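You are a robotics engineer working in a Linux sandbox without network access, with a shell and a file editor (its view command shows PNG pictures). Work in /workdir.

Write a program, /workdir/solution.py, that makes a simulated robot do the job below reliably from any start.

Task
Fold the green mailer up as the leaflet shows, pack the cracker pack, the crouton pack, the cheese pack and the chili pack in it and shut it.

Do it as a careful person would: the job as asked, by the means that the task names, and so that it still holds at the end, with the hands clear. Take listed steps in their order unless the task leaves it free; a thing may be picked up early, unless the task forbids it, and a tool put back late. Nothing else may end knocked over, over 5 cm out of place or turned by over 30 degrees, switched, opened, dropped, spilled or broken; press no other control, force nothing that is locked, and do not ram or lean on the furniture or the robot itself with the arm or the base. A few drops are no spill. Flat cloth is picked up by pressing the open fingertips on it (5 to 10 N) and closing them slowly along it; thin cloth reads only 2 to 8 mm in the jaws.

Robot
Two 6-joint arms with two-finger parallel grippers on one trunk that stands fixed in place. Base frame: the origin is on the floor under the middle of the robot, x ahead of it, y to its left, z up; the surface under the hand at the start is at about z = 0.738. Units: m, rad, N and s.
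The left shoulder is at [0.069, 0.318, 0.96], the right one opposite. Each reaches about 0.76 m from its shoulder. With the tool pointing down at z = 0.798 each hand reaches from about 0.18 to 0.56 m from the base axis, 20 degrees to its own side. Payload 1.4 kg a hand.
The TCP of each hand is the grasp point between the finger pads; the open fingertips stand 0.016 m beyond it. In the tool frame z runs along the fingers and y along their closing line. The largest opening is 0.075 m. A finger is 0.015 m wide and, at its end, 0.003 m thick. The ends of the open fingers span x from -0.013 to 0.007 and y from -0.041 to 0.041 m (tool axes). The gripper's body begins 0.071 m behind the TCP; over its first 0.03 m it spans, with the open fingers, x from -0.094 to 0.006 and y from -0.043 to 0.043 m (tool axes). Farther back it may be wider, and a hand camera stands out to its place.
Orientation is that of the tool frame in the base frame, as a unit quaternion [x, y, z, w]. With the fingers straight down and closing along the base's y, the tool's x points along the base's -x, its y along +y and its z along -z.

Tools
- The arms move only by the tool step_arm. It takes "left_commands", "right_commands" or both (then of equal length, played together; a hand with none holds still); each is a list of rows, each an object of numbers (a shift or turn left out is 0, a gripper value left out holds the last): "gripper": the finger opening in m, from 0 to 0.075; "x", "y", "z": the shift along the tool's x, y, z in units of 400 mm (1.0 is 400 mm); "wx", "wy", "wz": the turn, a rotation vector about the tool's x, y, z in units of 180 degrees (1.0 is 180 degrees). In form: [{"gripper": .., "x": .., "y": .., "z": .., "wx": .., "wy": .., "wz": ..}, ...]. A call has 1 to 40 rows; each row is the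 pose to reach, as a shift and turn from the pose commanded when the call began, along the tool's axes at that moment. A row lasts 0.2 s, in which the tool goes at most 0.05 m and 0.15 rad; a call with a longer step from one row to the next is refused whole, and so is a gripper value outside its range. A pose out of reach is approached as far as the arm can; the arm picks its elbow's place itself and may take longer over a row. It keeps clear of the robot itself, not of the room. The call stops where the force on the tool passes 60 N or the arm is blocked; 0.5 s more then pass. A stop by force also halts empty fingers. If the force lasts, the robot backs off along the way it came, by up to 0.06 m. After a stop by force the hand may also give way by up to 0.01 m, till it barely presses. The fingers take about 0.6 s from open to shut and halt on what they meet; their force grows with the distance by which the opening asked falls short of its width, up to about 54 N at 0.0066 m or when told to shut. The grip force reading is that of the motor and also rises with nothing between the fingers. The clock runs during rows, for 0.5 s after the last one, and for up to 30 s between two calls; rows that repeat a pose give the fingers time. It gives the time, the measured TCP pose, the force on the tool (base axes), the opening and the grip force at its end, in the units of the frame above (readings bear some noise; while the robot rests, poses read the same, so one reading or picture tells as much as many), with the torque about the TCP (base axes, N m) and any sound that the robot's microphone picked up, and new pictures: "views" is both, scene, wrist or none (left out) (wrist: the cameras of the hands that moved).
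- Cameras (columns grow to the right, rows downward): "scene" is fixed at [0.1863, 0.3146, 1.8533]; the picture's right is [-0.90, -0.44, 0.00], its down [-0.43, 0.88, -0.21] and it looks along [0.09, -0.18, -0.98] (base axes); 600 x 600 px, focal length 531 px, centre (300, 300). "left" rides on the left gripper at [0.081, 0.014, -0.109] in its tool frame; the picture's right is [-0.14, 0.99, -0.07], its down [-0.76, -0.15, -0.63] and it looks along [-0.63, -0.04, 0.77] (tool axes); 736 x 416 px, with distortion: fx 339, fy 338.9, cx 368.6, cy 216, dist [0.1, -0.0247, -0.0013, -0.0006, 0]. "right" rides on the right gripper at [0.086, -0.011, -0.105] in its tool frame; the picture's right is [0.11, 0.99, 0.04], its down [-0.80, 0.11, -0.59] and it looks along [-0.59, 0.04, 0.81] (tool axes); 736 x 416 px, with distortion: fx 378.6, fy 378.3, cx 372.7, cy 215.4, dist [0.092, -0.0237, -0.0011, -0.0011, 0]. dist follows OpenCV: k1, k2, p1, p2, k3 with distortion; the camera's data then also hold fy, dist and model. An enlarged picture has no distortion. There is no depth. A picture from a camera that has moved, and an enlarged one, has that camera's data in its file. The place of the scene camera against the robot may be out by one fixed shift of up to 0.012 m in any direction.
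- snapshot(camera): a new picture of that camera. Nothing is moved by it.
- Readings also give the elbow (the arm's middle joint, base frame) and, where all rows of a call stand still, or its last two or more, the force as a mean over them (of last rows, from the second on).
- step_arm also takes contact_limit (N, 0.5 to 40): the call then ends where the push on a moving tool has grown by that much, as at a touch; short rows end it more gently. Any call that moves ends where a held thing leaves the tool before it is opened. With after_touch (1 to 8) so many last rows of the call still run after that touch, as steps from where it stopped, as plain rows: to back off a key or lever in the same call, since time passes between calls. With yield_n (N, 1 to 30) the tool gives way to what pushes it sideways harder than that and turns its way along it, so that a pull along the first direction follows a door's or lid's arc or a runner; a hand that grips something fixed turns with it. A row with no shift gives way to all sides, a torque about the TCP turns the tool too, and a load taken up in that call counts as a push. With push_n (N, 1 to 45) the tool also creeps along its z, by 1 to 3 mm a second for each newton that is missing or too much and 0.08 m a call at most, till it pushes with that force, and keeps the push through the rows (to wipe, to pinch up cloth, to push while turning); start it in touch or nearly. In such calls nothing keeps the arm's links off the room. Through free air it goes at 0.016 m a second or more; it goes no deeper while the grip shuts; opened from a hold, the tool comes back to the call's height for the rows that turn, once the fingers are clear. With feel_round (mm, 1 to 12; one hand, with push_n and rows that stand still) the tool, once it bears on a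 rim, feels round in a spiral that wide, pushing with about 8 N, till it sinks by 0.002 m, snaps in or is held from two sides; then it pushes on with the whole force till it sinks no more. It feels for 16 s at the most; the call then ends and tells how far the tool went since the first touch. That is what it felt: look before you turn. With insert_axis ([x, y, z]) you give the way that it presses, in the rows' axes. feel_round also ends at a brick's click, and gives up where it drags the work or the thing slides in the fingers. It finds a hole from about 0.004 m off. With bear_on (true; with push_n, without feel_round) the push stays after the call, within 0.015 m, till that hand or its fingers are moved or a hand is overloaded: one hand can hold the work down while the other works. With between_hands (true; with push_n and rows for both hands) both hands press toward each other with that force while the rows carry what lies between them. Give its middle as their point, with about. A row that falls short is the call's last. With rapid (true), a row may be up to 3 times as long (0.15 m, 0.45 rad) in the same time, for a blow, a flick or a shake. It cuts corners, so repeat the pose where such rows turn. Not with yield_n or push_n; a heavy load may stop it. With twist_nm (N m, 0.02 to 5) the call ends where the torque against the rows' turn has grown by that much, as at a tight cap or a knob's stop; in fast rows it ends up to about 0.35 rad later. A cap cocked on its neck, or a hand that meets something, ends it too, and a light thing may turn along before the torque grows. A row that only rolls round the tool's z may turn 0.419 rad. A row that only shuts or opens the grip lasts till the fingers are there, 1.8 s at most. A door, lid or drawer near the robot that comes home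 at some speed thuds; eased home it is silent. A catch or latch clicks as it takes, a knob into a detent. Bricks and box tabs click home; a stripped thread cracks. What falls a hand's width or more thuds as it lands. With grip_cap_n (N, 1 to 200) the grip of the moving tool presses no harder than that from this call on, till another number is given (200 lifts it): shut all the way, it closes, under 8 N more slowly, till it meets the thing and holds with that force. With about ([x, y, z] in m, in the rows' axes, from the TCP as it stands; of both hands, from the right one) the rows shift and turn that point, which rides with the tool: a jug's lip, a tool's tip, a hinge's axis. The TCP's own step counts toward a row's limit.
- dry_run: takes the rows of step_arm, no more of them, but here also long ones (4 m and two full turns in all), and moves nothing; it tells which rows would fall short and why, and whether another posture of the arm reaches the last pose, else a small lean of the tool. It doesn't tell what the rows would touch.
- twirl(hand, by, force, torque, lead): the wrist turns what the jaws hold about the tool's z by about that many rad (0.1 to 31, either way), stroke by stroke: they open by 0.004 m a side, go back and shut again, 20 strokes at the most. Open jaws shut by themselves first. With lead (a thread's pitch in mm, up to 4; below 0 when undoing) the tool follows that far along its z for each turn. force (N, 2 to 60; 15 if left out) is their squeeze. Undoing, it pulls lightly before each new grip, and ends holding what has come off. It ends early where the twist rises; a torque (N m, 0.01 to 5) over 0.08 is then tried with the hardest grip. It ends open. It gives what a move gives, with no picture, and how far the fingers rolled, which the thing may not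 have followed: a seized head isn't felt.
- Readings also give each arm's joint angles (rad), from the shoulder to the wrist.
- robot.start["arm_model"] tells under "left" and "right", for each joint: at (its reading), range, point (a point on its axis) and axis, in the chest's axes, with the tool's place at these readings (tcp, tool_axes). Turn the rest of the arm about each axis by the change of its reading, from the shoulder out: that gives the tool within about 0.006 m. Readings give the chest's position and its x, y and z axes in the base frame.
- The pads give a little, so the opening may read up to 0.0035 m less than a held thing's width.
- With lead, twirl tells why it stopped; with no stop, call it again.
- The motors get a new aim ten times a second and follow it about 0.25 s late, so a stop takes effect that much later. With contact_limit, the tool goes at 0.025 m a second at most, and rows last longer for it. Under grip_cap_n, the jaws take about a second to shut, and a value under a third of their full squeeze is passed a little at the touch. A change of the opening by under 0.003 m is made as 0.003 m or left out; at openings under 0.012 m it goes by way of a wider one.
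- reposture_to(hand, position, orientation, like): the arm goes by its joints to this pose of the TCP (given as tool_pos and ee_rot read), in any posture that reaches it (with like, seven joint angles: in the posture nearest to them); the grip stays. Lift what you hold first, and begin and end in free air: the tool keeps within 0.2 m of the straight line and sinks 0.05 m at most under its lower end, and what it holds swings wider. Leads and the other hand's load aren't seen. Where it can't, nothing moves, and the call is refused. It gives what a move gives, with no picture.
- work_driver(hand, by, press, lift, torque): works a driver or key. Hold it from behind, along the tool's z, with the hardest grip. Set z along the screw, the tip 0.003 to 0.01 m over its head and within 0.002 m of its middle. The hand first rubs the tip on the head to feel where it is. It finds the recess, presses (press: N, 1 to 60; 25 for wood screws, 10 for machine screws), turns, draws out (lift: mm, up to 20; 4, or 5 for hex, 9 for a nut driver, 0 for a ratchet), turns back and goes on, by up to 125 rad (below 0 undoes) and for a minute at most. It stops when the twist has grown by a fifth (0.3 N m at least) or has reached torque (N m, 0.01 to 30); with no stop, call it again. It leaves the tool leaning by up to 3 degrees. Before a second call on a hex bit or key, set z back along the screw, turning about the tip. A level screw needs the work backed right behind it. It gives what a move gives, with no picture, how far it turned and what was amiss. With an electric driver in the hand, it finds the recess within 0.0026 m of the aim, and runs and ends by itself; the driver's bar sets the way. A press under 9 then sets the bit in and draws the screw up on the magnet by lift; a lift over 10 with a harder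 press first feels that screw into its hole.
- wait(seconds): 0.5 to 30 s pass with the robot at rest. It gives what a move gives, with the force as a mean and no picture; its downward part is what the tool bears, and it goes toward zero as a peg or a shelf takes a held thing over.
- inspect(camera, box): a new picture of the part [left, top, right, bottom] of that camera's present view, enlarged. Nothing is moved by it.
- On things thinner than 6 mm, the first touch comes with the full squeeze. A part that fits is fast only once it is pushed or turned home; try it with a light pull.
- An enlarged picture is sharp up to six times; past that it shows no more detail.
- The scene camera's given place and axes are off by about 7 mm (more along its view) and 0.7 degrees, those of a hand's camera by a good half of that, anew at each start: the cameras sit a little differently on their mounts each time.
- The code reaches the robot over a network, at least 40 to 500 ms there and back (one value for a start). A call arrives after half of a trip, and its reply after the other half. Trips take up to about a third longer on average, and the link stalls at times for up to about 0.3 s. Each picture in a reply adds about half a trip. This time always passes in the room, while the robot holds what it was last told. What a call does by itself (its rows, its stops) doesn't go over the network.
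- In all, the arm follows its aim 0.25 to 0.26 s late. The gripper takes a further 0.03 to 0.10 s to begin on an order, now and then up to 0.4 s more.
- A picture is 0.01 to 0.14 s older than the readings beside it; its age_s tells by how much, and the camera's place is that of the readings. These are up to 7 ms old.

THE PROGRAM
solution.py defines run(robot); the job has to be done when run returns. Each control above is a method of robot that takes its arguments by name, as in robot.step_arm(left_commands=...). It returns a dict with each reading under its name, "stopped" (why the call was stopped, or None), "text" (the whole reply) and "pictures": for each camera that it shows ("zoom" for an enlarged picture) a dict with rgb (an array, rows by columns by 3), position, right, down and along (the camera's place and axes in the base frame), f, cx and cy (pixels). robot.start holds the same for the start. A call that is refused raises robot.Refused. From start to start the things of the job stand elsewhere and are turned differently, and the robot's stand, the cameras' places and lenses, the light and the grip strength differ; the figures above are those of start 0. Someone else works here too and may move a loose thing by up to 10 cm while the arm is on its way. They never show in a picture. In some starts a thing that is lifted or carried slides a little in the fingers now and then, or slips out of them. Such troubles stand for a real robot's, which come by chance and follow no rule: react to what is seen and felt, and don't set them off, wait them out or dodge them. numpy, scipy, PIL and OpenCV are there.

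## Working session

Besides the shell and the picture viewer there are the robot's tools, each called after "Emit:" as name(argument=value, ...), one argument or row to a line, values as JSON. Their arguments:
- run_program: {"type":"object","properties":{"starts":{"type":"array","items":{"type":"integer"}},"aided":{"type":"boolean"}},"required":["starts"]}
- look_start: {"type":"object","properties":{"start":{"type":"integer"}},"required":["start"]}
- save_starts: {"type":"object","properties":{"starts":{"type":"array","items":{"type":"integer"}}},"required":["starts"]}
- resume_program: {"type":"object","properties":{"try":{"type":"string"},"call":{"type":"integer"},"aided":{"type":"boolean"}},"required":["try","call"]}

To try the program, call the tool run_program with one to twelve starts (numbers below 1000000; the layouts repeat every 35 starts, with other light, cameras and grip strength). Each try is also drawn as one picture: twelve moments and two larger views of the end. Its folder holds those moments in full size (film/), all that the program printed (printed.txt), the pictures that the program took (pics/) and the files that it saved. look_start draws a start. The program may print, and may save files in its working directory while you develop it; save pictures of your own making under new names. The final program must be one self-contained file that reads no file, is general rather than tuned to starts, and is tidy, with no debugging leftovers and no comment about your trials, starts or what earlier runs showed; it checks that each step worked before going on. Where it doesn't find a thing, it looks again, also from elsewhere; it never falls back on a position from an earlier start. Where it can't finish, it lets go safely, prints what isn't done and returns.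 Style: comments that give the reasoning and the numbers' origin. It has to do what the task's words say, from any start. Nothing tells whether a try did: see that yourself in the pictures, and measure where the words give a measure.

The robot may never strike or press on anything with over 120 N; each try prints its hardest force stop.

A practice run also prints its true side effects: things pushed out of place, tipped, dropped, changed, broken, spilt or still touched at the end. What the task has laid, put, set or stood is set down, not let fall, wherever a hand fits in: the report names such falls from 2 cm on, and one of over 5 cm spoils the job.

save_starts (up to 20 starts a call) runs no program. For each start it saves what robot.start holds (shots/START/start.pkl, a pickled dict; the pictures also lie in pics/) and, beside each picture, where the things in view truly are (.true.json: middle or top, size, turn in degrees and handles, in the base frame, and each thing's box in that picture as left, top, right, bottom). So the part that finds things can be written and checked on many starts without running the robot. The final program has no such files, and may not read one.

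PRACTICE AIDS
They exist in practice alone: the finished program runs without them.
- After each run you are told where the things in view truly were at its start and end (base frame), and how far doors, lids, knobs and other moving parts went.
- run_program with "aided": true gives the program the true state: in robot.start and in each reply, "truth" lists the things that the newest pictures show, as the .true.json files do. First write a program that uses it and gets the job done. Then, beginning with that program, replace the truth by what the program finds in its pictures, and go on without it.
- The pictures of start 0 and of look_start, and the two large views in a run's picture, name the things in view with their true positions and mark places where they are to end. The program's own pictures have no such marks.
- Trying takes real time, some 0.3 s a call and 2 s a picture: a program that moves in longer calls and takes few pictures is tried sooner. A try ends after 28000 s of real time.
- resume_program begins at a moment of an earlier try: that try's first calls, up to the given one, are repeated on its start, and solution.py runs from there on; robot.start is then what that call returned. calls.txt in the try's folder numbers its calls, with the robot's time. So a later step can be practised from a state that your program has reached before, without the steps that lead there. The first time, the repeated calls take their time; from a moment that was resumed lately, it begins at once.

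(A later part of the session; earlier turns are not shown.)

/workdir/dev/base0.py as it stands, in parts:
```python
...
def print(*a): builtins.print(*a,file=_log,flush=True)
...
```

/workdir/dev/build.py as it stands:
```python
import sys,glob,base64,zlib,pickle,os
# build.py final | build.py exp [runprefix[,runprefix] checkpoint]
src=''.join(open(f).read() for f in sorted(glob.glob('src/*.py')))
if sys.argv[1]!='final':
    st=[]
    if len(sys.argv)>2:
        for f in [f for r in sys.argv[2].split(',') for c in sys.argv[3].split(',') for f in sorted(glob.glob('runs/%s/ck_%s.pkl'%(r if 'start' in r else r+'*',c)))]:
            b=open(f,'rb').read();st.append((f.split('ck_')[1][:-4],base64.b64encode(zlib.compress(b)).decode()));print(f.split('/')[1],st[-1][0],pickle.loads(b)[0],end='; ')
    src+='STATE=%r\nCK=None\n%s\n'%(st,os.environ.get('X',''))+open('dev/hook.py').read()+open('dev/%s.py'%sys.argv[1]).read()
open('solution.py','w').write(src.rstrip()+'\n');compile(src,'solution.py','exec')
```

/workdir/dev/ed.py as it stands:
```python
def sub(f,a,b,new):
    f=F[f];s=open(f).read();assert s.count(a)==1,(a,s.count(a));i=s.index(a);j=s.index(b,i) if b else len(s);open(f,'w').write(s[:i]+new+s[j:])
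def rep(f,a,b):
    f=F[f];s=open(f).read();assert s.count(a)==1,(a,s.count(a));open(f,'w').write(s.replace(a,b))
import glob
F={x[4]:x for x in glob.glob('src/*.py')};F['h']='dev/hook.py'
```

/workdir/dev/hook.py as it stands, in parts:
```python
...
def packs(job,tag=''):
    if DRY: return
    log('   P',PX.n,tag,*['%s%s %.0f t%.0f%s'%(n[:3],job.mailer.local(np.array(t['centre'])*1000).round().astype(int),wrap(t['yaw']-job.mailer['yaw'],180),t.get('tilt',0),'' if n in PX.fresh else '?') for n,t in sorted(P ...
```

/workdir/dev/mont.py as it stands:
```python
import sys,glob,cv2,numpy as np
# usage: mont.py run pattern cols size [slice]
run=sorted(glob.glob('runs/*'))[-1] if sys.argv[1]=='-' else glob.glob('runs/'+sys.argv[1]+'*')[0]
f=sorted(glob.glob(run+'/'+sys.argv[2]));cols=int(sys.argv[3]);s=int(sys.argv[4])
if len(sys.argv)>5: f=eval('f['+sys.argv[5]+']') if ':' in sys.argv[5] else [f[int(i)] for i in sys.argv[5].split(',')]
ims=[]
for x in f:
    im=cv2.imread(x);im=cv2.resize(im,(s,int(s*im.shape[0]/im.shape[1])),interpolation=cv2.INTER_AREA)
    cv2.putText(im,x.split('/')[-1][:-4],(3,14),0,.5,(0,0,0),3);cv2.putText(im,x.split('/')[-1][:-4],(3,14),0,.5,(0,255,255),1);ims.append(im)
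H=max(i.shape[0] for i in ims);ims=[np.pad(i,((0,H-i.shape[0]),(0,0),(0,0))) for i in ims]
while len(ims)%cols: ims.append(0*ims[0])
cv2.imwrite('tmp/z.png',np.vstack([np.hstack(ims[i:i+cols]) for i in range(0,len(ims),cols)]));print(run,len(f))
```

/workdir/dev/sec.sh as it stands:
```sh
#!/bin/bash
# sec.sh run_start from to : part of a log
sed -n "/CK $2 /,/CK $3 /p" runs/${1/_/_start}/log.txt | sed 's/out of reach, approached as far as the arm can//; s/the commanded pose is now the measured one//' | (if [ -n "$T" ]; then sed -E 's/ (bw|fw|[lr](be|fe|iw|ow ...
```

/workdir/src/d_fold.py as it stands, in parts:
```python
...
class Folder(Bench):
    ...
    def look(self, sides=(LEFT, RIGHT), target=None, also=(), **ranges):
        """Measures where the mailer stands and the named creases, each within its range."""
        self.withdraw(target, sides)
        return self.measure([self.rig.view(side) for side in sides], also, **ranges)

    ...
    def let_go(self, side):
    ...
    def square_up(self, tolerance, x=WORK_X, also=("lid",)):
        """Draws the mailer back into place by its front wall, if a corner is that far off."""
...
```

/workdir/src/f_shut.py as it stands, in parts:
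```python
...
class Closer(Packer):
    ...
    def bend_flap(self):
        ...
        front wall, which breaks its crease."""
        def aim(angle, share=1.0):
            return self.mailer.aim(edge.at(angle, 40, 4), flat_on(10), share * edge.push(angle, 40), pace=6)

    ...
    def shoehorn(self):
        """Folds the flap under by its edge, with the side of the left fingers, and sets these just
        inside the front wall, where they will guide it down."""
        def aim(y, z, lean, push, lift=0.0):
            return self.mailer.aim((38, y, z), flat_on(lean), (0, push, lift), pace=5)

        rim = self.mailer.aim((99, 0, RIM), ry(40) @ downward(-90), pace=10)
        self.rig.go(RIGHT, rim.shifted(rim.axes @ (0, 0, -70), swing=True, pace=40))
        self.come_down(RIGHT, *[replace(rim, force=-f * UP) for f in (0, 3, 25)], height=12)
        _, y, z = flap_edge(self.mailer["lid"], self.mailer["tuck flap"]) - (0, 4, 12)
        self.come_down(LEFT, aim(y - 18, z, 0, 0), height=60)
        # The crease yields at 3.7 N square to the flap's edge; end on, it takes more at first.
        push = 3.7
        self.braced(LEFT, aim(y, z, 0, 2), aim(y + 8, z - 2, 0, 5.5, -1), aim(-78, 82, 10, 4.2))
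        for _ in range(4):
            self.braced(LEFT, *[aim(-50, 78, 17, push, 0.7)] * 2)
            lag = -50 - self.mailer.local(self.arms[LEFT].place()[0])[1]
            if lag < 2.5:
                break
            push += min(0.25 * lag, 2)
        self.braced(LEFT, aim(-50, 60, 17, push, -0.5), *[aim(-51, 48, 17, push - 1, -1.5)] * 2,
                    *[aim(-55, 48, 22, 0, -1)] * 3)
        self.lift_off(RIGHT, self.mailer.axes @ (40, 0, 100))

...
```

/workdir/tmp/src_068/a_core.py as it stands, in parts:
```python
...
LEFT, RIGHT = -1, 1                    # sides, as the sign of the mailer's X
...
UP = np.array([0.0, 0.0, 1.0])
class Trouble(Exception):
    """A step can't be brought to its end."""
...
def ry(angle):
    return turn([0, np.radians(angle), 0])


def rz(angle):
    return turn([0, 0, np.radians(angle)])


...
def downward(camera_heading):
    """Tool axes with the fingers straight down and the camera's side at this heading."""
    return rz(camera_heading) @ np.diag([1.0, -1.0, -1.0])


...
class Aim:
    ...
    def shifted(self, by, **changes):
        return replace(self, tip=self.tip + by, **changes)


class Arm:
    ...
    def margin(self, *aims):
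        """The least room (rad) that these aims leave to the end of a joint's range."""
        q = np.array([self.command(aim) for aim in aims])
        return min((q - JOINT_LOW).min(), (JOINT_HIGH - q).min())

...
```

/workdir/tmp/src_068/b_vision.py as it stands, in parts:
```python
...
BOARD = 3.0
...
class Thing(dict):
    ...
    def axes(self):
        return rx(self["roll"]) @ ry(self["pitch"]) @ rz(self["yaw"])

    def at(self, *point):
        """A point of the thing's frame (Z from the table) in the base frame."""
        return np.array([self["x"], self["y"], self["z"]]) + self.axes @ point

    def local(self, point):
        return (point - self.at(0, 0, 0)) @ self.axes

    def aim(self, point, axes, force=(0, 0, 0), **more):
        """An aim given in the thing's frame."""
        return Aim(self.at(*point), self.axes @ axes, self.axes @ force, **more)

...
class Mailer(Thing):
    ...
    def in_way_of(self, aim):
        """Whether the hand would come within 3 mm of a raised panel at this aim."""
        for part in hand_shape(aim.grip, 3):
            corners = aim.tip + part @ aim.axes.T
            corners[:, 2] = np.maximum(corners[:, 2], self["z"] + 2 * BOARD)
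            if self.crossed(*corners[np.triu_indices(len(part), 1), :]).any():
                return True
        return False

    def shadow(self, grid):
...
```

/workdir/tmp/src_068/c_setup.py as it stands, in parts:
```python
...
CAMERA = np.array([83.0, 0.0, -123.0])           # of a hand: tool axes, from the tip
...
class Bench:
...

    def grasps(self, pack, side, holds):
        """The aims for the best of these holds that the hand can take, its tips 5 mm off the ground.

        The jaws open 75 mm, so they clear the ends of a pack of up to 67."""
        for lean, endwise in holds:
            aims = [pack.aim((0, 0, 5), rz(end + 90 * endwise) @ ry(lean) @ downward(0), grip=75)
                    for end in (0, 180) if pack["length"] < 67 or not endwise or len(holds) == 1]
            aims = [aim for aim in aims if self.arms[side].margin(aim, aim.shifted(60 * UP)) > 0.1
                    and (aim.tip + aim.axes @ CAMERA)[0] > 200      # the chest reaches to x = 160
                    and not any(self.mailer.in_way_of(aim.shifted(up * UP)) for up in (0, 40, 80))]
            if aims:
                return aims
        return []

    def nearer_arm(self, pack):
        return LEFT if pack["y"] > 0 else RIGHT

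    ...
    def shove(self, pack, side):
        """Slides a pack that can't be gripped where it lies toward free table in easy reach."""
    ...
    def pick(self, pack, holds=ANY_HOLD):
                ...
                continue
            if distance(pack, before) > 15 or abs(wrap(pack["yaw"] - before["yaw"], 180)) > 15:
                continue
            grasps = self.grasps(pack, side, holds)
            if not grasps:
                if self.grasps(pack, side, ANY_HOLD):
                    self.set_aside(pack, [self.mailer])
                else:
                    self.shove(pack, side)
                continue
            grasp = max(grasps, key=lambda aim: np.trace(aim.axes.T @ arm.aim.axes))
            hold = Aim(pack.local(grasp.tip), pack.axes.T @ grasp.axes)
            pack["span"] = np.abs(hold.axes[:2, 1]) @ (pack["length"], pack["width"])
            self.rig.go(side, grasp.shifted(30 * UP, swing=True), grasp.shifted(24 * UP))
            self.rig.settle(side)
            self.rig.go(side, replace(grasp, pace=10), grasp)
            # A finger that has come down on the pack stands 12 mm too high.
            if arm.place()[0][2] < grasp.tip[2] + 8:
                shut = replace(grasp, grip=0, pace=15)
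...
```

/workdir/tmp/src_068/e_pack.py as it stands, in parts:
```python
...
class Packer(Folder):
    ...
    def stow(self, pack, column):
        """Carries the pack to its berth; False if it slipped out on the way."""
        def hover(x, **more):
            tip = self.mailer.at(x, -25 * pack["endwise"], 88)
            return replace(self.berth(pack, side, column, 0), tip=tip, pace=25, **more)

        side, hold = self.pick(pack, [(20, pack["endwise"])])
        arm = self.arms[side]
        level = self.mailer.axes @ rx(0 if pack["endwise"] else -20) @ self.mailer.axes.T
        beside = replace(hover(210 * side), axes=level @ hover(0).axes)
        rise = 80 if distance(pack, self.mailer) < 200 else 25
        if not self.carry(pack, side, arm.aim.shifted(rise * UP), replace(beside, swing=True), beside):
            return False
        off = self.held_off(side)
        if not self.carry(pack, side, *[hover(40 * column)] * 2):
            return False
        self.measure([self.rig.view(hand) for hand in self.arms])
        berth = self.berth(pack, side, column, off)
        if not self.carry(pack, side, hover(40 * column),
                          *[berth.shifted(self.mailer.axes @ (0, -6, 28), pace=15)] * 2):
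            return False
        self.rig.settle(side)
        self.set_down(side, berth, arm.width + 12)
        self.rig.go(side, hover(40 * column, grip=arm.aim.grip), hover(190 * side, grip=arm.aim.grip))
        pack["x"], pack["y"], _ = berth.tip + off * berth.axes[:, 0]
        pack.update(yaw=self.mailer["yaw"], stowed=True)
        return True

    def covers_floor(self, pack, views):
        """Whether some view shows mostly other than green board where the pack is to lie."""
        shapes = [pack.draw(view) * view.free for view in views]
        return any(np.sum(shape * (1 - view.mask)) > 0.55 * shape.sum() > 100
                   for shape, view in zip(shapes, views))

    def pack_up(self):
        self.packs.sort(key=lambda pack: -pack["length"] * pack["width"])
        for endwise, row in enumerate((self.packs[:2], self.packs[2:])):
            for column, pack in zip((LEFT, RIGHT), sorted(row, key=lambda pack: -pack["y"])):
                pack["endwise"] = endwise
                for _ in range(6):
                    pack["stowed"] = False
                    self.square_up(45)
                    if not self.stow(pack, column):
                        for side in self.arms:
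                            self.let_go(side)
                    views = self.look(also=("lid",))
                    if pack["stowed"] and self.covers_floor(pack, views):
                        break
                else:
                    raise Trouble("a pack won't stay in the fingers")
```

```bash
cd /workdir; T=1 W=140 bash dev/sec.sh 069_1 packed shut
```

```text
CK packed resumed 542
 #546 grip:6 r tip[128 54 145] off[0 -1 0] w36 F[0.2 -0.1 0.7] d(15 3 -3) rlw=7
 #547 pinch:3 r tip[128 54 143] off[0 -1 -2] w2 F[0.4 -0.1 0.6] d(14 2 -3) l=5
 #551 grip:6 l tip[-128 55 144] off[0 0 0] w35 F[-0. 0.1 0.1] d(14 2 -3) llw=7 l=5
 #552 pinch:3 l tip[-129 54 143] off[-1 -2 -2] w2 F[-0.3 -0.3 0.9] d(14 3 -3)
 #553 both:1 l tip[-89 27 143] off[0 -1 -1] w2 F[-0.3 -0.6 0.6] d(14 4 -3) llw=95 rlw=93
 #554 both:1 l tip[-87 -8 114] off[2 -1 -2] w2 F[-0.8 -1.9 -0.7] d(18 2 -4) llw=95 rlw=93
 #555 both:1 l tip[-88 -23 84] off[3 0 1] w3 F[-0.2 0.5 -5.9] d(19 2 -4) llw=92 rlw=91
 #556 pinch:3 r tip[91 -23 83] off[0 0 0] w2 F[0.3 -0.3 -5.2] d(19 2 -3) llw=92 rlw=91
 #557 leave_wing:2 l tip[-89 -23 85] off[-1 0 1] w20 F[0.5 0.7 -0.8] d(20 3 -4) llw=88 rlw=91
 #558 leave_wing:3 l tip[-198 -44 152] off[0 -1 -2] w20 F[0.4 2.1 -0.8] d(20 3 -4) llw=88 l=47 rlw=91 tf=-7
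LOOK 0.4s #560 t=1071 est(463.2 -7.2 -90.0) d(-0.2 -12.8 -4.9 -4.0) tilt0 l=47/49 tf=-7/0 llw=?/89 rlw=91/89 
 #563 grip:6 l tip[-45 -51 169] off[0 -2 -1] w48 F[0.9 1.7 -1.1] d(13 -1 -4) llw=88 l=46 rlw=91 tf=-7
 #564 pinch:3 l tip[-44 -50 170] off[1 -1 0] w3 F[-0.4 -0.3 1. ] d(13 -0 -4) llw=88 l=46 rlw=90 tf=-4
 #565 leave_wing:2 r tip[86 -27 83] off[1 -2 -2] w20 F[-0.1 1.2 -0.7] d(13 -0 -4) llw=88 l=44 rlw=88
 #566 leave_wing:3 r tip[195 -47 154] off[0 -1 -1] w20 F[0.1 2.7 -1.5] d(13 -0 -4) llw=88 l=44 rlw=88
 #567 lower_lid:10 l tip[-43 -79 123] off[2 0 2] w2 F[0.3 0.3 -2.6] d(12 2 -3) llw=88 l=66 rlw=88 tf=-4
LOOK 0.3s #571 t=1096 est(465.7 2.2 -90.3) d(-0.7 -21.2 -4.9 -2.7) tilt0 l=66/70 tf=-4/0 llw=88/89 rlw=88/89 
 #575 lower_lid:12 r tip[60 -27 102] off[0 -1 -1] w0 F[-0.1 -0.5 -3.3] d(21 -2 -3) llw=88 l=68 rlw=88 tf=-6
 #577 lower_lid:14 l tip[-133 -128 181] off[0 0 1] w50 F[0.4 1.1 -0.3] d(21 -2 -3) llw=88 l=68 rlw=88
 #579 bend_flap:7 r tip[65 -35 64] off[5 -1 -3] w0 F[-1. -0.9 -20.6] d(24 -4 -3) llw=89 l=88 rlw=89
LOOK 0.3s #582 t=1118 est(457.8 -8.6 -91.6) d(4.2 -13.4 -4.9 -1.4) tilt0 l=88/92 llw=89/89 rlw=89/89 
 #585 bend_flap:10 l tip[35 -102 82] off[0 0 2] w0 F[0.6 0.3 -0.7] d(13 5 -1) llw=89 l=88 rlw=89
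 #587 bend_flap:11 l tip[34 -105 66] off[-1 0 -2] w0 F[0.1 -0. -0. ] d(13 5 -1) llw=89 l=88 rlw=89 tf=14
 #589 bend_flap:12 l tip[-45 -143 150] off[0 -1 -1] w0 F[0. 0.2 -0.1] d(13 5 -1) llw=89 l=88 rlw=89 tf=14
 #592 bend_flap:14 r tip[60 -16 119] off[0 -1 -3] w0 F[0.2 -0. -0.2] d(19 -4 -2) llw=88 l=65 rlw=88 tf=14
LOOK 0.8s #598 t=1149 est(452.2 -10.2 -90.9) d(0.8 -17.8 -4.9 -3.1) tilt0 l=65/71 tf=14/10 llw=88/89 rlw=88/89 
 #599 shoehorn:7 r tip[144 -2 120] off[0 -2 0] w0 F[0.3 0.4 0.8] d(18 1 -3) llw=88 l=65 rlw=88 tf=14
 #603 shoehorn:8 r tip[103 -3 61] off[4 -3 -5] w0 F[0.2 -1. -23.7] d(18 1 -3) llw=88 l=65 rlw=88 tf=14
 #607 shoehorn:10 l tip[37 -134 101] off[-1 -1 -1] w0 F[-0.3 -0.1 0.6] d(18 1 -3) llw=88 l=65 rlw=88 tf=14
 #608 shoehorn:13 l tip[33 -81 81] off[-5 -3 -1] w0 F[2.6 5.6 -2.1] d(18 5 -4) llw=88 l=58 rlw=88 tf=72
 #609 shoehorn:15 l tip[36 -40 86] off[-2 10 8] w0 F[2. 3.4 -1. ] d(18 5 -5) llw=87 l=44 rlw=87 tf=111
 #610 shoehorn:20 l tip[39 -50 51] off[1 5 3] w0 F[0.1 -0.3 -1.1] d(18 8 -6) llw=88 l=59 rlw=88 tf=110
 #615 tuck_in:3 r tip[60 -11 100] off[0 18 4] w0 F[0.2 -3.7 -7.1] d(18 8 -6) llw=88 l=67 rlw=88 tf=115
 #617 tuck_in:6 l tip[-35 -94 129] off[-3 -4 -9] w0 F[-1.5 -1.5 2.2] d(29 1 -14) l=81 rlw=89 tf=97
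 #619 tuck_in:8 r tip[69 -36 62] off[9 -2 -5] w0 F[-2.4 0. -9.5] d(29 -4 -16) l=91 rlw=89 tf=88
LOOK 1.5s #625 t=1204 est(447.5 -18.9 -104.1) d(0.5 -19.1 -4.9 -2.9) tilt0 l=91/97 tf=88/86 llw=89/89 rlw=89/89 
 #629 shut:9 r tip[8 -38 59] off[8 -4 -7] w0 F[-0.3 -0.6 -14.1] d(17 6 -3) llw=89 l=91 rlw=89 tf=88
LOOK 1.3s #634 t=1225 est(447.4 -19.1 -103.9) d(1.6 -16.9 -4.9 -3.1) tilt0 l=91/95 tf=88/86 llw=89/89 rlw=89/89 
CK shut #635 t=1228 est(447.4 -19.1 -103.9) d(1.6 -16.9 -4.9 -3.1) tilt0 l=91/95 tf=88/86 llw=89/89 rlw=89/89 
```

View /workdir/runs/069_start1/film.png

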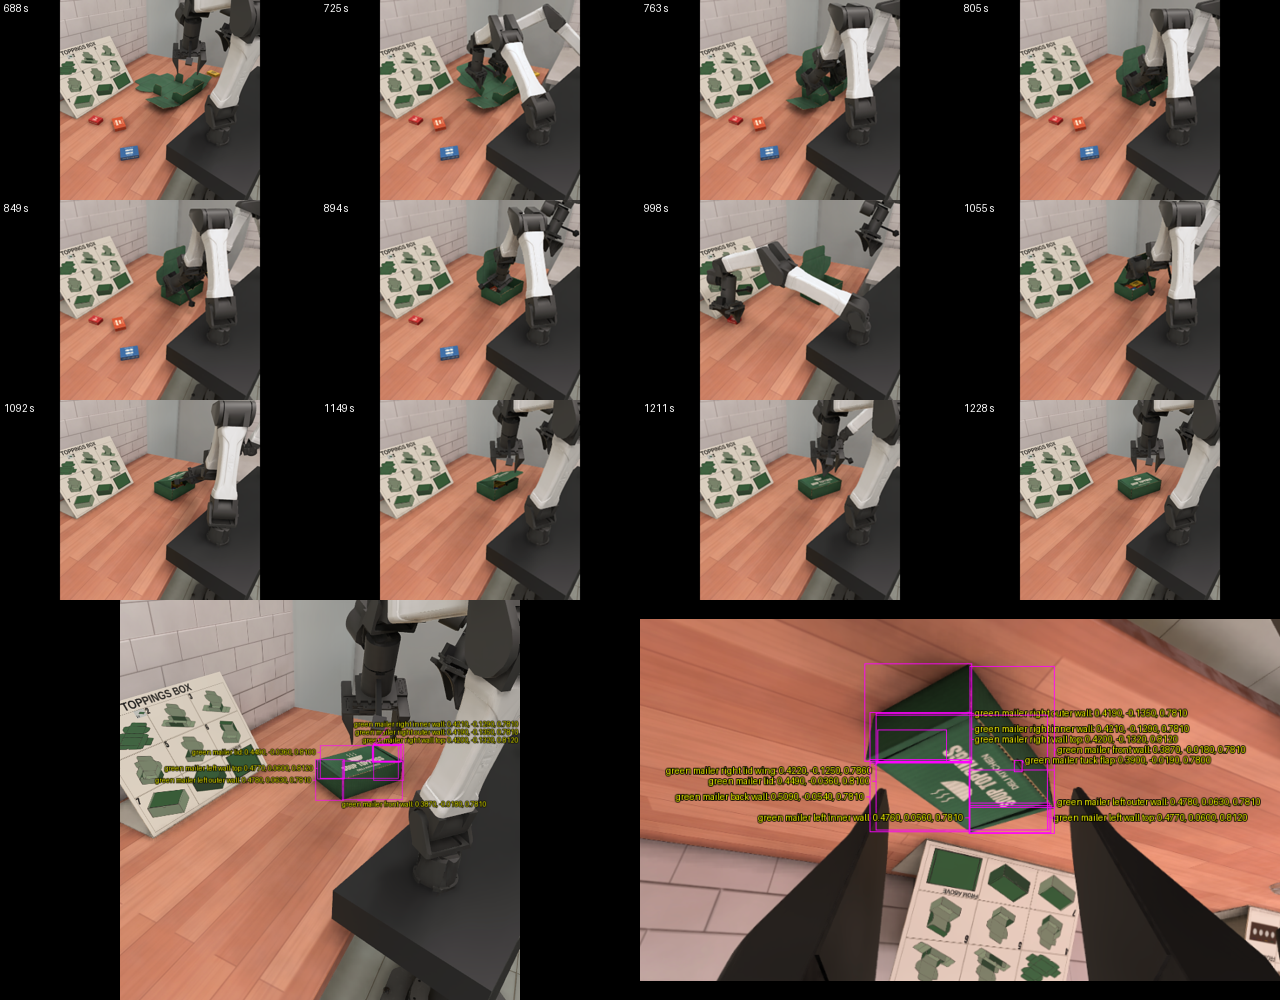

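```bash
cd /workdir; ls runs/066_start1/film runs/069_start1/film | head -30; python3 -c "
import cv2,glob
for f in glob.glob('runs/069_start1/film/*')[:3]: print(f,cv2.imread(f).shape)"
```

```text
runs/066_start1/film:
00_0s.png
01_31s.png
02_80s.png
03_134s.png
04_190s.png
05_267s.png
06_378s.png
07_526s.png
08_687s.png
09_848s.png
10_994s.png
11_1150s.png

runs/069_start1/film:
00_688s.png
01_725s.png
02_763s.png
03_805s.png
04_849s.png
05_894s.png
06_998s.png
07_1055s.png
08_1092s.png
09_1149s.png
10_1211s.png
11_1228s.png
runs/069_start1/film/10_1211s.png (400, 640, 3)
runs/069_start1/film/01_725s.png (400, 640, 3)
runs/069_start1/film/03_805s.png (400, 640, 3)
```

```bash
cd /workdir && ls runs | head -8; ls runs/00[1-4]*/pics 2>/dev/null | head -30; ls runs/066_start1/pics | sed -n 15,30p | tr '\n' ' '
```

```text
002_start0
003_start3
004_start3
005_start19
006_start19
007_start19
008_start19
009_start19
runs/002_start0/pics:
000_left.json
000_left.png
000_right.json
000_right.png
000_scene.json
000_scene.png
001_zoom.json
001_zoom.png
002_zoom.json
002_zoom.png
003_zoom.json
003_zoom.png
004_zoom.json
004_zoom.png
005_zoom.json
005_zoom.png
006_zoom.json
006_zoom.png

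runs/003_start3/pics:
000_left.json
000_left.png
000_right.json
000_right.png
000_scene.json
000_scene.png
001_zoom.json
001_zoom.png
002_zoom.json
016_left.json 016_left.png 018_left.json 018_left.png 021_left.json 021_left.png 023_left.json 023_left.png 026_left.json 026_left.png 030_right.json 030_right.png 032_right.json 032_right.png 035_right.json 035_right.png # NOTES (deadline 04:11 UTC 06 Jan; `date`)
```

```bash
cd /workdir && python3 dev/mont.py 002_start0 'pics/*zoom.png' 4 250 && echo ok
```

```text
runs/002_start0 6
ok
```

View /workdir/tmp/z.png

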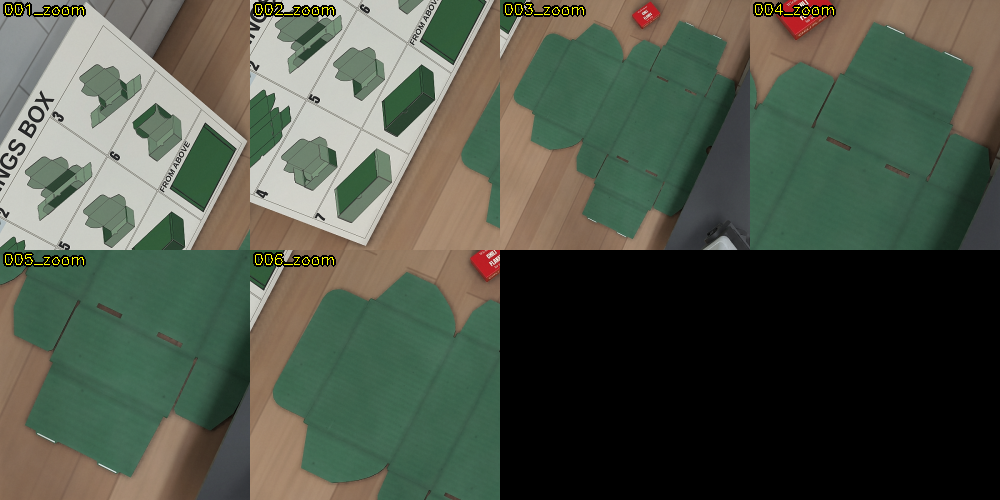

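```bash
cd /workdir; for f in runs/06[1-9]*/log.txt runs/05[4-9]*/log.txt; do n=$(grep -c "set_down:9" $f); m=$(grep -c "left the tool" $f); [ $n -gt 0 -o $m -gt 0 ] && echo -n "${f:5:11} $n/$m; "; done; echo; grep -h -A2 "left the tool" runs/06[1-9]*/log.txt | sed -E 's/ (bw|fw|[lr](be|fe|iw|ow|wt|lw))=[-0-9?\/]*//g' | cut -c1-130 | head -40; sed -n '/^class Pack/,/^class Table/p' src/b_vision.py
```

```text
061_start0/ 7/3; 061_start3/ 2/0; 061_start8/ 2/0; 062_start1/ 2/0; 062_start10 1/0; 062_start12 2/0; 062_start19 2/0; 062_start2/ 3/0; 062_start3/ 2/0; 062_start5/ 3/0; 062_start8/ 7/0; 066_start1/ 2/0; 066_start10 3/1; 066_start12 3/0; 066_start17 3/0; 066_start3/ 2/0; 066_start5/ 4/0; 067_start1/ 4/0; 068_start3/ 5/0; 
   > 579 stopped in row 20 (left hand): the held thing left the tool; the commanded pose is now the measured one
 #582 move:46 l tip[-96 30 19] off[4 5 7] w8 F[0.6 1.4 -19. ] d(6 1 1)
 #582 roll_side:20 l tip[-96 30 19] off[4 5 7] w8 F[0.6 1.4 -19. ] d(6 1 1)
--
   > 656 stopped in row 8 (right hand): the held thing left the tool; the commanded pose is now the measured one
 #658 move:46 r tip[41 0 88] off[1 0 0] w0 F[-0.3 0.4 -0.5] d(2 -9 0)
 #658 carry:3 r tip[41 0 88] off[1 0 0] w0 F[-0.3 0.4 -0.5] d(2 -9 0)
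--
   > 787 stopped in row 6 (left hand): the held thing left the tool; the commanded pose is now the measured one
 #789 move:46 r tip[177 -180 230] off[-1 1 0] w75 F[-0.2 0.3 -0.9] d(30 -6 -1) TILT6 l=43 tf=-2
LOOK 0.3s #791 t=1701 est(469.4 -18.1 -89.4) d(-15.4 -11.9 -0.6 -1.6) tilt6 l=43/33 tf=-2/0 
--
   > 449 stopped in row 37 (left hand): the held thing left the tool; the commanded pose is now the measured one
 #452 move:46 l tip[-93 32 26] off[-9 7 6] w40 F[3.1 -0.2 -4.5] d(7 2 1)
 #452 roll_side:18 l tip[-93 32 26] off[-9 7 6] w40 F[3.1 -0.2 -4.5] d(7 2 1)
class Pack(Thing):
    """A pack lying flat, its length along its X."""

    def draw(self, view):
        corners = np.array([self.at(x * self["length"], y * self["width"], z) for x in (-0.5, 0.5)
                            for y in (-0.5, 0.5) for z in (0, PACK_HEIGHT)])
        hull = cv2.convexHull(np.int32(16 * view.pixels(corners)))
        return cv2.fillPoly(np.zeros(view.mask.shape, np.uint8), [hull], 1, shift=4)


def outlines_of(mask):
    return cv2.findContours(np.uint8(mask), cv2.RETR_EXTERNAL, cv2.CHAIN_APPROX_NONE)[0]


def pack_around(points, height):
    """The smallest pack that covers these points of the table."""
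    (x, y), (a, b), yaw = cv2.minAreaRect(np.float32(points)[:, :2].copy())
    return Pack(x=x, y=y, z=height, yaw=yaw + 90 * (b > a), length=max(a, b), width=min(a, b))


def packs_in(view, height, without=()):
    """The packs that a near view shows whole on ground of this height, less the given ones."""
    clear = view.free
    for pack in without:
        clear = clear * (1 - cv2.dilate(pack.draw(view), np.ones((11, 11))))
    vivid = cv2.morphologyEx(view.vivid * clear, cv2.MORPH_OPEN, np.ones((3, 3)))
    packs = []
    for outline in outlines_of(cv2.morphologyEx(vivid, cv2.MORPH_CLOSE, np.ones((5, 5)))):
        hull = cv2.convexHull(outline)
        pack = pack_around([view.spot(pixel, height + PACK_HEIGHT) for pixel in hull[:, 0]], height)
        if 25 < pack["width"] and pack["length"] < 130:
            blob = copy(view)
            blob.mask, blob.known = cv2.fillPoly(0 * vivid, [hull], 1), clear
            pack = pack.fitted([blob], STANCE + ("length", "width"), (4, 2))
            if pack["width"] > pack["length"]:
                pack.update(length=pack["width"], width=pack["length"], yaw=pack["yaw"] + 90)
            if (45 < pack["length"] < 98 and 30 < pack["width"] < 60
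                    and pack.mismatch([blob]) < 0.06 * blob.mask.sum()):
                packs.append(pack)
    return packs


class Table:
```

```bash
cd /workdir && python3 - <<'EOF'
exec(open('dev/ed.py').read())
rep('b','''    """A pack lying flat, its length along its X."""

''','''    """A pack lying flat, its length along its X."""

    def covers(self, point, margin):
        return all(np.abs(self.local(point))[:2] < np.array([self["length"], self["width"]]) / 2 + margin)

''')
sub('c','    def grasps(self','    def nearer_arm','''    def in_tray(self, pack):
        return self.mailer["front wall"] > 0 and all(np.abs(self.mailer.local(pack.at(0, 0, 0)))[:2] < (110, 70))

    def grasps(self, pack, side, holds):
        """The aims for the best of these holds that the hand can take, its tips 5 mm off the ground.

        The jaws open 75 mm, so they clear the ends of a pack of up to 67."""
        def possible(aim):
            tips = [aim.tip + end * (aim.grip / 2 + 2) * aim.axes[:, 1] for end in (-1, 1)]
            return (self.arms[side].margin(aim, aim.shifted(60 * UP)) > 0.1
                    and (aim.tip + aim.axes @ CAMERA)[0] > 200      # the chest reaches to x = 160
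                    and not any(self.mailer.in_way_of(aim.shifted(up * UP)) for up in (0, 40, 80))
                    and not any(other.covers(tip, 3) for other in self.packs for tip in tips))

        for lean, endwise in holds:
            opening = min(pack["length" if endwise else "width"] + 12, 75) if self.in_tray(pack) else 75
            aims = [pack.aim((0, 0, 5 + BOARD * self.in_tray(pack)),
                             rz(end + 90 * endwise) @ ry(lean) @ downward(0), grip=opening)
                    for end in (0, 180) if pack["length"] < 67 or not endwise or len(holds) == 1]
            if any(map(possible, aims)):
                return list(filter(possible, aims))
        return []

''')
rep('c','''and not any(other.covers(tip, 3) for other in self.packs for tip in tips))''','''and not any(other.covers(tip, 3) for tip in tips
                                for other in self.packs if other is not pack))''')
rep('c','''                else:
                    self.shove(pack, side)
''','''                elif self.in_tray(pack):
                    break
                else:
                    self.shove(pack, side)
''')
sub('e','    def pack_up(self',None,'''    def put_in(self, pack, column):
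        for _ in range(6):
            pack["stowed"] = False
            if not self.in_tray(pack):
                self.square_up(45)
            try:
                self.stow(pack, column)
            except Trouble:
                if self.load or not self.in_tray(pack):
                    raise
                print("A pack slipped over the tray and can't be taken up again; it stays where it fell.")
                pack["fallen"] = True
            for side in self.arms:
                self.let_go(side)
            views = self.look(also=("lid",))
            if pack["fallen"] or pack["stowed"] and self.covers_floor(pack, views):
                return
        raise Trouble("a pack won't stay in the fingers")

    def pack_up(self):
        self.packs.sort(key=lambda pack: -pack["length"] * pack["width"])
        for endwise, row in enumerate((self.packs[:2], self.packs[2:])):
            for column, pack in zip((LEFT, RIGHT), sorted(row, key=lambda pack: -pack["y"])):
                pack["endwise"] = endwise
                self.put_in(pack, column)


''')
rep('e','''        """Carries the pack to its berth; False if it slipped out on the way."""''','''        """Carries the pack to its berth and marks it as stowed, unless it slips out on the way."""''')
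s=open(F['e']).read().replace("            return False\n","            return\n").replace("stowed=True)\n        return True\n","stowed=True)\n");open(F['e'],'w').write(s)
rep('f','push = 3.7\n','push = 3.4\n')
rep('f','17, push, 0.7)','17, push, 0.3)')
rep('f','''        def aim(angle, share=1.0):
            return self.mailer.aim(edge.at''','''        def aim(angle, share=1.3):      # an unbroken crease takes more than it yields at
            return self.mailer.aim(edge.at''')
EOF
python3 dev/build.py full; sed -n '/^class Table/,$p' src/b_vision.py | head -90
```

```text
class Table:
    """A map of the table: where it is bare, and where things of a pack's colour and size lie."""

    def __init__(self, views, blank):
        self.grid = table_grid(blank["z"])
        total, top, vivid = np.zeros((3, *self.grid.shape[:2]))
        for view in views:
            # Steep, near views count most; the scene camera, which is uncalibrated, least.
            away = view.position - self.grid
            weight = (away[..., 2] / np.sum(away ** 2, -1) * 400) ** 2 * (1 if view.arm else 0.01)
            total += weight * view.sample(view.free, self.grid)
            top += weight * view.sample(np.maximum(view.wood, view.vivid), self.grid)
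            vivid += weight * view.sample(view.vivid, self.grid + UP * PACK_HEIGHT / 2)
        covered = np.uint8(panel_at(blank.local(self.grid)) >= 0) | (vivid > 0.4 * total)
        self.top = cv2.morphologyEx(np.uint8(top > 0.6 * total) | covered, cv2.MORPH_CLOSE,
                                    np.ones((5, 5)))
        self.packs = []
        for outline in outlines_of(cv2.morphologyEx(np.uint8(vivid > 0.4 * total), cv2.MORPH_CLOSE,
                                                    np.ones((3, 3)))):
            pack = pack_around(self.grid[outline[:, 0, 1], outline[:, 0, 0]], blank["z"])
            near = np.linalg.norm(self.grid - pack.at(0, 0, 0), axis=-1)
            if (20 < pack["width"] and 35 < pack["length"] < 125 and self.top[near < 70].mean() > 0.6
                    and np.linalg.norm(blank.local(pack.at(0, 0, 0))) < 620):
                self.packs.append(pack)
                self.top[near < pack["width"] / 2] = 1
        self.find_strip(total > 0, blank)

    def find_strip(self, seen, blank):
        """The widest free strip before the robot: from the table's edge to the leaflet."""
        middle = blank.at(0, 60, 0)
        others = self.grid[seen & (cv2.morphologyEx(1 - self.top, cv2.MORPH_OPEN,
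                                                    np.ones((7, 7))) > 0)]
        strips = []
        for yaw in range(-45, 46):
            ahead, aside = ((others - middle) @ rz(yaw)).T[:2]
            ahead = np.append(ahead[np.abs(aside) < 280], (-400, 500))
            near, far = ahead[ahead < 0].max(), ahead[ahead > 0].min()
            strips.append((far - near, yaw, near, far))
        _, self.yaw, near, far = max(strips)
        self.ahead = rz(self.yaw)[:, 0]
        self.edge, self.leaflet = middle @ self.ahead + (near, far)

    def room(self, points):
        """How far points lie within the table's top."""
        return self.depth_in(self.top, points)

    def clearance(self, mailers, points):
        """How far points lie from the mailer in any of these poses."""
        return self.depth_in(1 - np.max([mailer.shadow(self.grid) for mailer in mailers], 0), points)

    def depth_in(self, area, points):
        cells = np.int32((np.array(points) - self.grid[0, 0]) / CELL + 0.5)
        return CELL * cv2.distanceTransform(area, cv2.DIST_L2, 5)[cells[..., 1], cells[..., 0]]
```

Emit:
run_program(
  starts=[4,6,7,9,11,13,14,15,16,18],
  aided=true,
)

```text
start 4: the program ran to its end; ended at 1126 s after 497 calls; force stops 0; side effects: none; picture: runs/070_start4/film.png
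truly, at the start (base frame, m): green mailer middle [0.41, 0.116, 0.737], turned -57.0 degrees; cracker pack middle [0.313, 0.424, 0.745], turned -170.0 degrees; green mailer inside top [0.414, 0.118, 0.739], turned -57.0 degrees; crouton pack middle [0.514, 0.482, 0.745], turned 63.0 degrees; cheese pack middle [0.313, -0.141, 0.745], turned -96.0 degrees; chili pack middle [0.396, -0.28, 0.744], turned 52.0 degrees; green mailer right front ear middle [0.402, -0.043, 0.737], turned to -0.0 degrees (shut 90.0, open 0.0); green mailer front wall middle [0.331, 0.064, 0.737], turned to 0.0 degrees (shut 90.0, open 0.0); green mailer left inner wall middle [0.298, 0.287, 0.737], turned to 0.0 degrees (shut 90.0, open 0.0); green mailer left wall top middle [0.317, 0.258, 0.737], turned to 0.0 degrees (shut 90.0, open 0.0); green mailer left outer wall middle [0.336, 0.229, 0.737], turned to 0.0 degrees (shut 90.0, open 0.0); green mailer right outer wall middle [0.484, 0.003, 0.737], turned to 0.0 degrees (shut 90.0, open 0.0); green mailer left front ear middle [0.261, 0.172, 0.737], turned to -0.0 degrees (shut 90.0, open 0.0); green mailer right wall top middle [0.503, -0.026, 0.737], turned to 0.0 degrees (shut 90.0, open 0.0); green mailer left back ear middle [0.419, 0.275, 0.737], turned to 0.0 degrees (shut 90.0, open 0.0); green mailer right inner wall middle [0.522, -0.055, 0.737], turned to 0.0 degrees (shut 90.0, open 0.0)
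truly, at the end (base frame, m): green mailer middle [0.429, 0.045, 0.788], turned -90.0 degrees; cracker pack middle [0.409, 0.519, 0.745], turned -148.0 degrees; green mailer inside top [0.432, 0.045, 0.786], turned -90.0 degrees; crouton pack middle [0.514, 0.482, 0.745], turned 63.0 degrees; cheese pack middle [0.465, -0.366, 0.745], turned 171.0 degrees; chili pack middle [0.359, -0.347, 0.744], turned -9.0 degrees; green mailer left front ear middle [0.433, 0.145, 0.842], turned to 89.4 degrees (shut 90.0, open 0.0); green mailer right front ear middle [0.431, -0.056, 0.842], turned to 87.5 degrees (shut 90.0, open 0.0); green mailer front wall middle [0.411, 0.045, 0.862], turned to 79.9 degrees (shut 90.0, open 0.0); green mailer right inner wall middle [0.452, -0.154, 0.807], turned to 0.3 degrees (shut 90.0, open 0.0); green mailer right wall top middle [0.444, -0.122, 0.801], turned to 0.3 degrees (shut 90.0, open 0.0); green mailer left outer wall middle [0.449, 0.169, 0.803], turned to 50.0 degrees (shut 90.0, open 0.0); green mailer left wall top middle [0.471, 0.188, 0.819], turned to 48.7 degrees (shut 90.0, open 0.0); green mailer right outer wall middle [0.435, -0.089, 0.794], turned to 17.7 degrees (shut 90.0, open 0.0); green mailer left inner wall middle [0.484, 0.159, 0.829], turned to 56.4 degrees (shut 90.0, open 0.0); green mailer right back ear middle [0.497, -0.056, 0.766], turned to 88.9 degrees (shut 90.0, open 0.0)
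truly, parts that move: green mailer right front ear turns from 90 (shut) to 0 (open) degrees: -0 at the start, -1.2 to 163 on the way, 87.5 at the end; green mailer front wall turns from 90 (shut) to 0 (open) degrees: 0 at the start, 0 to 134.9 on the way, 79.9 at the end; green mailer left inner wall turns from 90 (shut) to 0 (open) degrees: 0 at the start, 0 to 110.8 on the way, 56.4 at the end; green mailer left wall top turns from 90 (shut) to 0 (open) degrees: 0 at the start, 0 to 97.3 on the way, 48.7 at the end; green mailer left outer wall turns from 90 (shut) to 0 (open) degrees: 0 at the start, 0 to 90.4 on the way, 50 at the end; green mailer right outer wall turns from 90 (shut) to 0 (open) degrees: 0 at the start, 0 to 23 on the way, 17.7 at the end; green mailer left front ear turns from 90 (shut) to 0 (open) degrees: -0 at the start, -1.2 to 162.1 on the way, 89.4 at the end; green mailer right wall top turns from 90 (shut) to 0 (open) degrees: 0 at the start, 0 to 0.3 on the way, 0.3 at the end

start 6: the program ran to its end; ended at 1150 s after 640 calls; force stops 0; side effects: none; picture: runs/070_start6/film.png
truly, at the start (base frame, m): green mailer middle [0.36, 0.224, 0.745], turned -65.0 degrees; cracker pack middle [0.341, 0.625, 0.753], turned -138.0 degrees; green mailer inside top [0.364, 0.225, 0.747], turned -65.0 degrees; crouton pack middle [0.45, -0.117, 0.753], turned 95.0 degrees; cheese pack middle [0.394, 0.522, 0.752], turned 158.0 degrees; chili pack middle [0.35, -0.047, 0.752], turned -174.0 degrees; green mailer right front ear middle [0.33, 0.067, 0.745], turned to -0.0 degrees (shut 90.0, open 0.0); green mailer front wall middle [0.274, 0.183, 0.745], turned to 0.0 degrees (shut 90.0, open 0.0); green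 mailer right outer wall middle [0.418, 0.102, 0.745], turned to 0.0 degrees (shut 90.0, open 0.0); green mailer left wall top middle [0.288, 0.377, 0.745], turned to 0.0 degrees (shut 90.0, open 0.0); green mailer right wall top middle [0.432, 0.07, 0.745], turned to 0.0 degrees (shut 90.0, open 0.0); green mailer left outer wall middle [0.302, 0.346, 0.745], turned to 0.0 degrees (shut 90.0, open 0.0); green mailer left inner wall middle [0.273, 0.408, 0.745], turned to 0.0 degrees (shut 90.0, open 0.0); green mailer right inner wall middle [0.447, 0.039, 0.745], turned to 0.0 degrees (shut 90.0, open 0.0); green mailer left front ear middle [0.22, 0.3, 0.745], turned to -0.0 degrees (shut 90.0, open 0.0); green mailer left back ear middle [0.39, 0.38, 0.745], turned to 0.0 degrees (shut 90.0, open 0.0)
truly, at the end (base frame, m): green mailer middle [0.47, 0.007, 0.745], turned -90.0 degrees; green mailer right wall top middle [0.471, -0.093, 0.808], turned to 90.4 degrees (shut 90.0, open 0.0); green mailer left wall top middle [0.47, 0.107, 0.809], turned to 83.6 degrees (shut 90.0, open 0.0); green mailer tuck flap middle [0.381, 0.006, 0.803], turned to 15.4 degrees (shut 90.0, open 0.0); green mailer right lid wing middle [0.469, -0.086, 0.786], turned to 88.9 degrees (shut 90.0, open 0.0); green mailer left lid wing middle [0.468, 0.099, 0.786], turned to 89.0 degrees (shut 90.0, open 0.0); green mailer right outer wall middle [0.471, -0.097, 0.777], turned to 89.6 degrees (shut 90.0, open 0.0); green mailer left outer wall middle [0.47, 0.11, 0.777], turned to 89.6 degrees (shut 90.0, open 0.0); green mailer left inner wall middle [0.47, 0.103, 0.778], turned to 95.7 degrees (shut 90.0, open 0.0); green mailer front wall middle [0.407, 0.006, 0.776], turned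 to 90.9 degrees (shut 90.0, open 0.0); green mailer lid middle [0.471, 0.007, 0.809], turned to 87.8 degrees (shut 90.0, open 0.0); green mailer back wall middle [0.534, 0.007, 0.777], turned to 91.2 degrees (shut 90.0, open 0.0)
truly, parts that move: green mailer right front ear turns from 90 (shut) to 0 (open) degrees: -0 at the start, -2.6 to 163.3 on the way, 89.6 at the end; green mailer front wall turns from 90 (shut) to 0 (open) degrees: 0 at the start, 0 to 135.8 on the way, 90.9 at the end; green mailer right outer wall turns from 90 (shut) to 0 (open) degrees: 0 at the start, 0 to 90.4 on the way, 89.6 at the end; green mailer left wall top turns from 90 (shut) to 0 (open) degrees: 0 at the start, 0 to 84.6 on the way, 83.6 at the end; green mailer right wall top turns from 90 (shut) to 0 (open) degrees: 0 at the start, 0 to 99.3 on the way, 90.4 at the end; green mailer left outer wall turns from 90 (shut) to 0 (open) degrees: 0 at the start, 0 to 90.7 on the way, 89.6 at the end; green mailer left inner wall turns from 90 (shut) to 0 (open) degrees: 0 at the start, 0 to 113.8 on the way, 95.7 at the end; green mailer right inner wall turns from 90 (shut) to 0 (open) degrees: 0 at the start, 0 to 110.5 on the way, 88.9 at the end

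start 7: the program ran to its end; ended at 1305 s after 656 calls; force stops 0; side effects: tb crackers broken; picture: runs/070_start7/film.png
truly, at the start (base frame, m): green mailer middle [0.343, 0.227, 0.733], turned -67.0 degrees; cracker pack middle [0.202, 0.55, 0.741], turned 14.0 degrees; green mailer inside top [0.347, 0.229, 0.735], turned -67.0 degrees; crouton pack middle [0.59, -0.014, 0.741], turned -62.0 degrees; cheese pack middle [0.442, 0.56, 0.741], turned -60.0 degrees; chili pack middle [0.425, -0.139, 0.739], turned 126.0 degrees; green mailer right front ear middle [0.307, 0.072, 0.733], turned to -0.0 degrees (shut 90.0, open 0.0); green mailer right wall top middle [0.41, 0.071, 0.733], turned to 0.0 degrees (shut 90.0, open 0.0); green mailer right inner wall middle [0.423, 0.039, 0.733], turned to 0.0 degrees (shut 90.0, open 0.0); green mailer right outer wall middle [0.396, 0.103, 0.733], turned to 0.0 degrees (shut 90.0, open 0.0); green mailer front wall middle [0.256, 0.19, 0.733], turned to 0.0 degrees (shut 90.0, open 0.0); wooden taster spoon middle [0.124, 0.867, 0.782], turned -100.0 degrees; dome lid middle [0.213, 0.849, 0.74], turned 64.0 degrees; green mailer left inner wall middle [0.263, 0.415, 0.733], turned to 0.0 degrees (shut 90.0, open 0.0); green mailer right back ear middle [0.48, 0.146, 0.733], turned to 0.0 degrees (shut 90.0, open 0.0); green mailer left wall top middle [0.277, 0.384, 0.733], turned to 0.0 degrees (shut 90.0, open 0.0)
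truly, at the end (base frame, m): green mailer middle [0.45, 0.008, 0.733], turned -89.0 degrees; green mailer right wall top middle [0.452, -0.093, 0.796], turned to 90.3 degrees (shut 90.0, open 0.0); green mailer left wall top middle [0.448, 0.108, 0.796], turned to 90.3 degrees (shut 90.0, open 0.0); green mailer tuck flap middle [0.361, 0.006, 0.791], turned to 16.2 degrees (shut 90.0, open 0.0); green mailer right lid wing middle [0.45, -0.085, 0.774], turned to 88.9 degrees (shut 90.0, open 0.0); green mailer left lid wing middle [0.447, 0.1, 0.774], turned to 88.9 degrees (shut 90.0, open 0.0); green mailer right outer wall middle [0.452, -0.096, 0.765], turned to 89.6 degrees (shut 90.0, open 0.0); green mailer left outer wall middle [0.448, 0.111, 0.765], turned to 89.6 degrees (shut 90.0, open 0.0); green mailer front wall middle [0.386, 0.006, 0.764], turned to 91.0 degrees (shut 90.0, open 0.0); green mailer lid middle [0.45, 0.008, 0.797], turned to 87.8 degrees (shut 90.0, open 0.0); green mailer back wall middle [0.513, 0.009, 0.765], turned to 91.2 degrees (shut 90.0, open 0.0)
truly, parts that move: green mailer right front ear turns from 90 (shut) to 0 (open) degrees: -0 at the start, -0.4 to 163.4 on the way, 89.6 at the end; green mailer right wall top turns from 90 (shut) to 0 (open) degrees: 0 at the start, 0 to 99.4 on the way, 90.3 at the end; green mailer right inner wall turns from 90 (shut) to 0 (open) degrees: 0 at the start, 0 to 109.9 on the way, 89.1 at the end; green mailer right outer wall turns from 90 (shut) to 0 (open) degrees: 0 at the start, 0 to 90.4 on the way, 89.6 at the end; green mailer front wall turns from 90 (shut) to 0 (open) degrees: 0 at the start, 0 to 134.3 on the way, 91 at the end; green mailer left inner wall turns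 from 90 (shut) to 0 (open) degrees: 0 at the start, 0 to 111.5 on the way, 89 at the end; green mailer right back ear turns from 90 (shut) to 0 (open) degrees: 0 at the start, 0 to 155.7 on the way, 89.6 at the end; green mailer left wall top turns from 90 (shut) to 0 (open) degrees: 0 at the start, 0 to 99.2 on the way, 90.3 at the end

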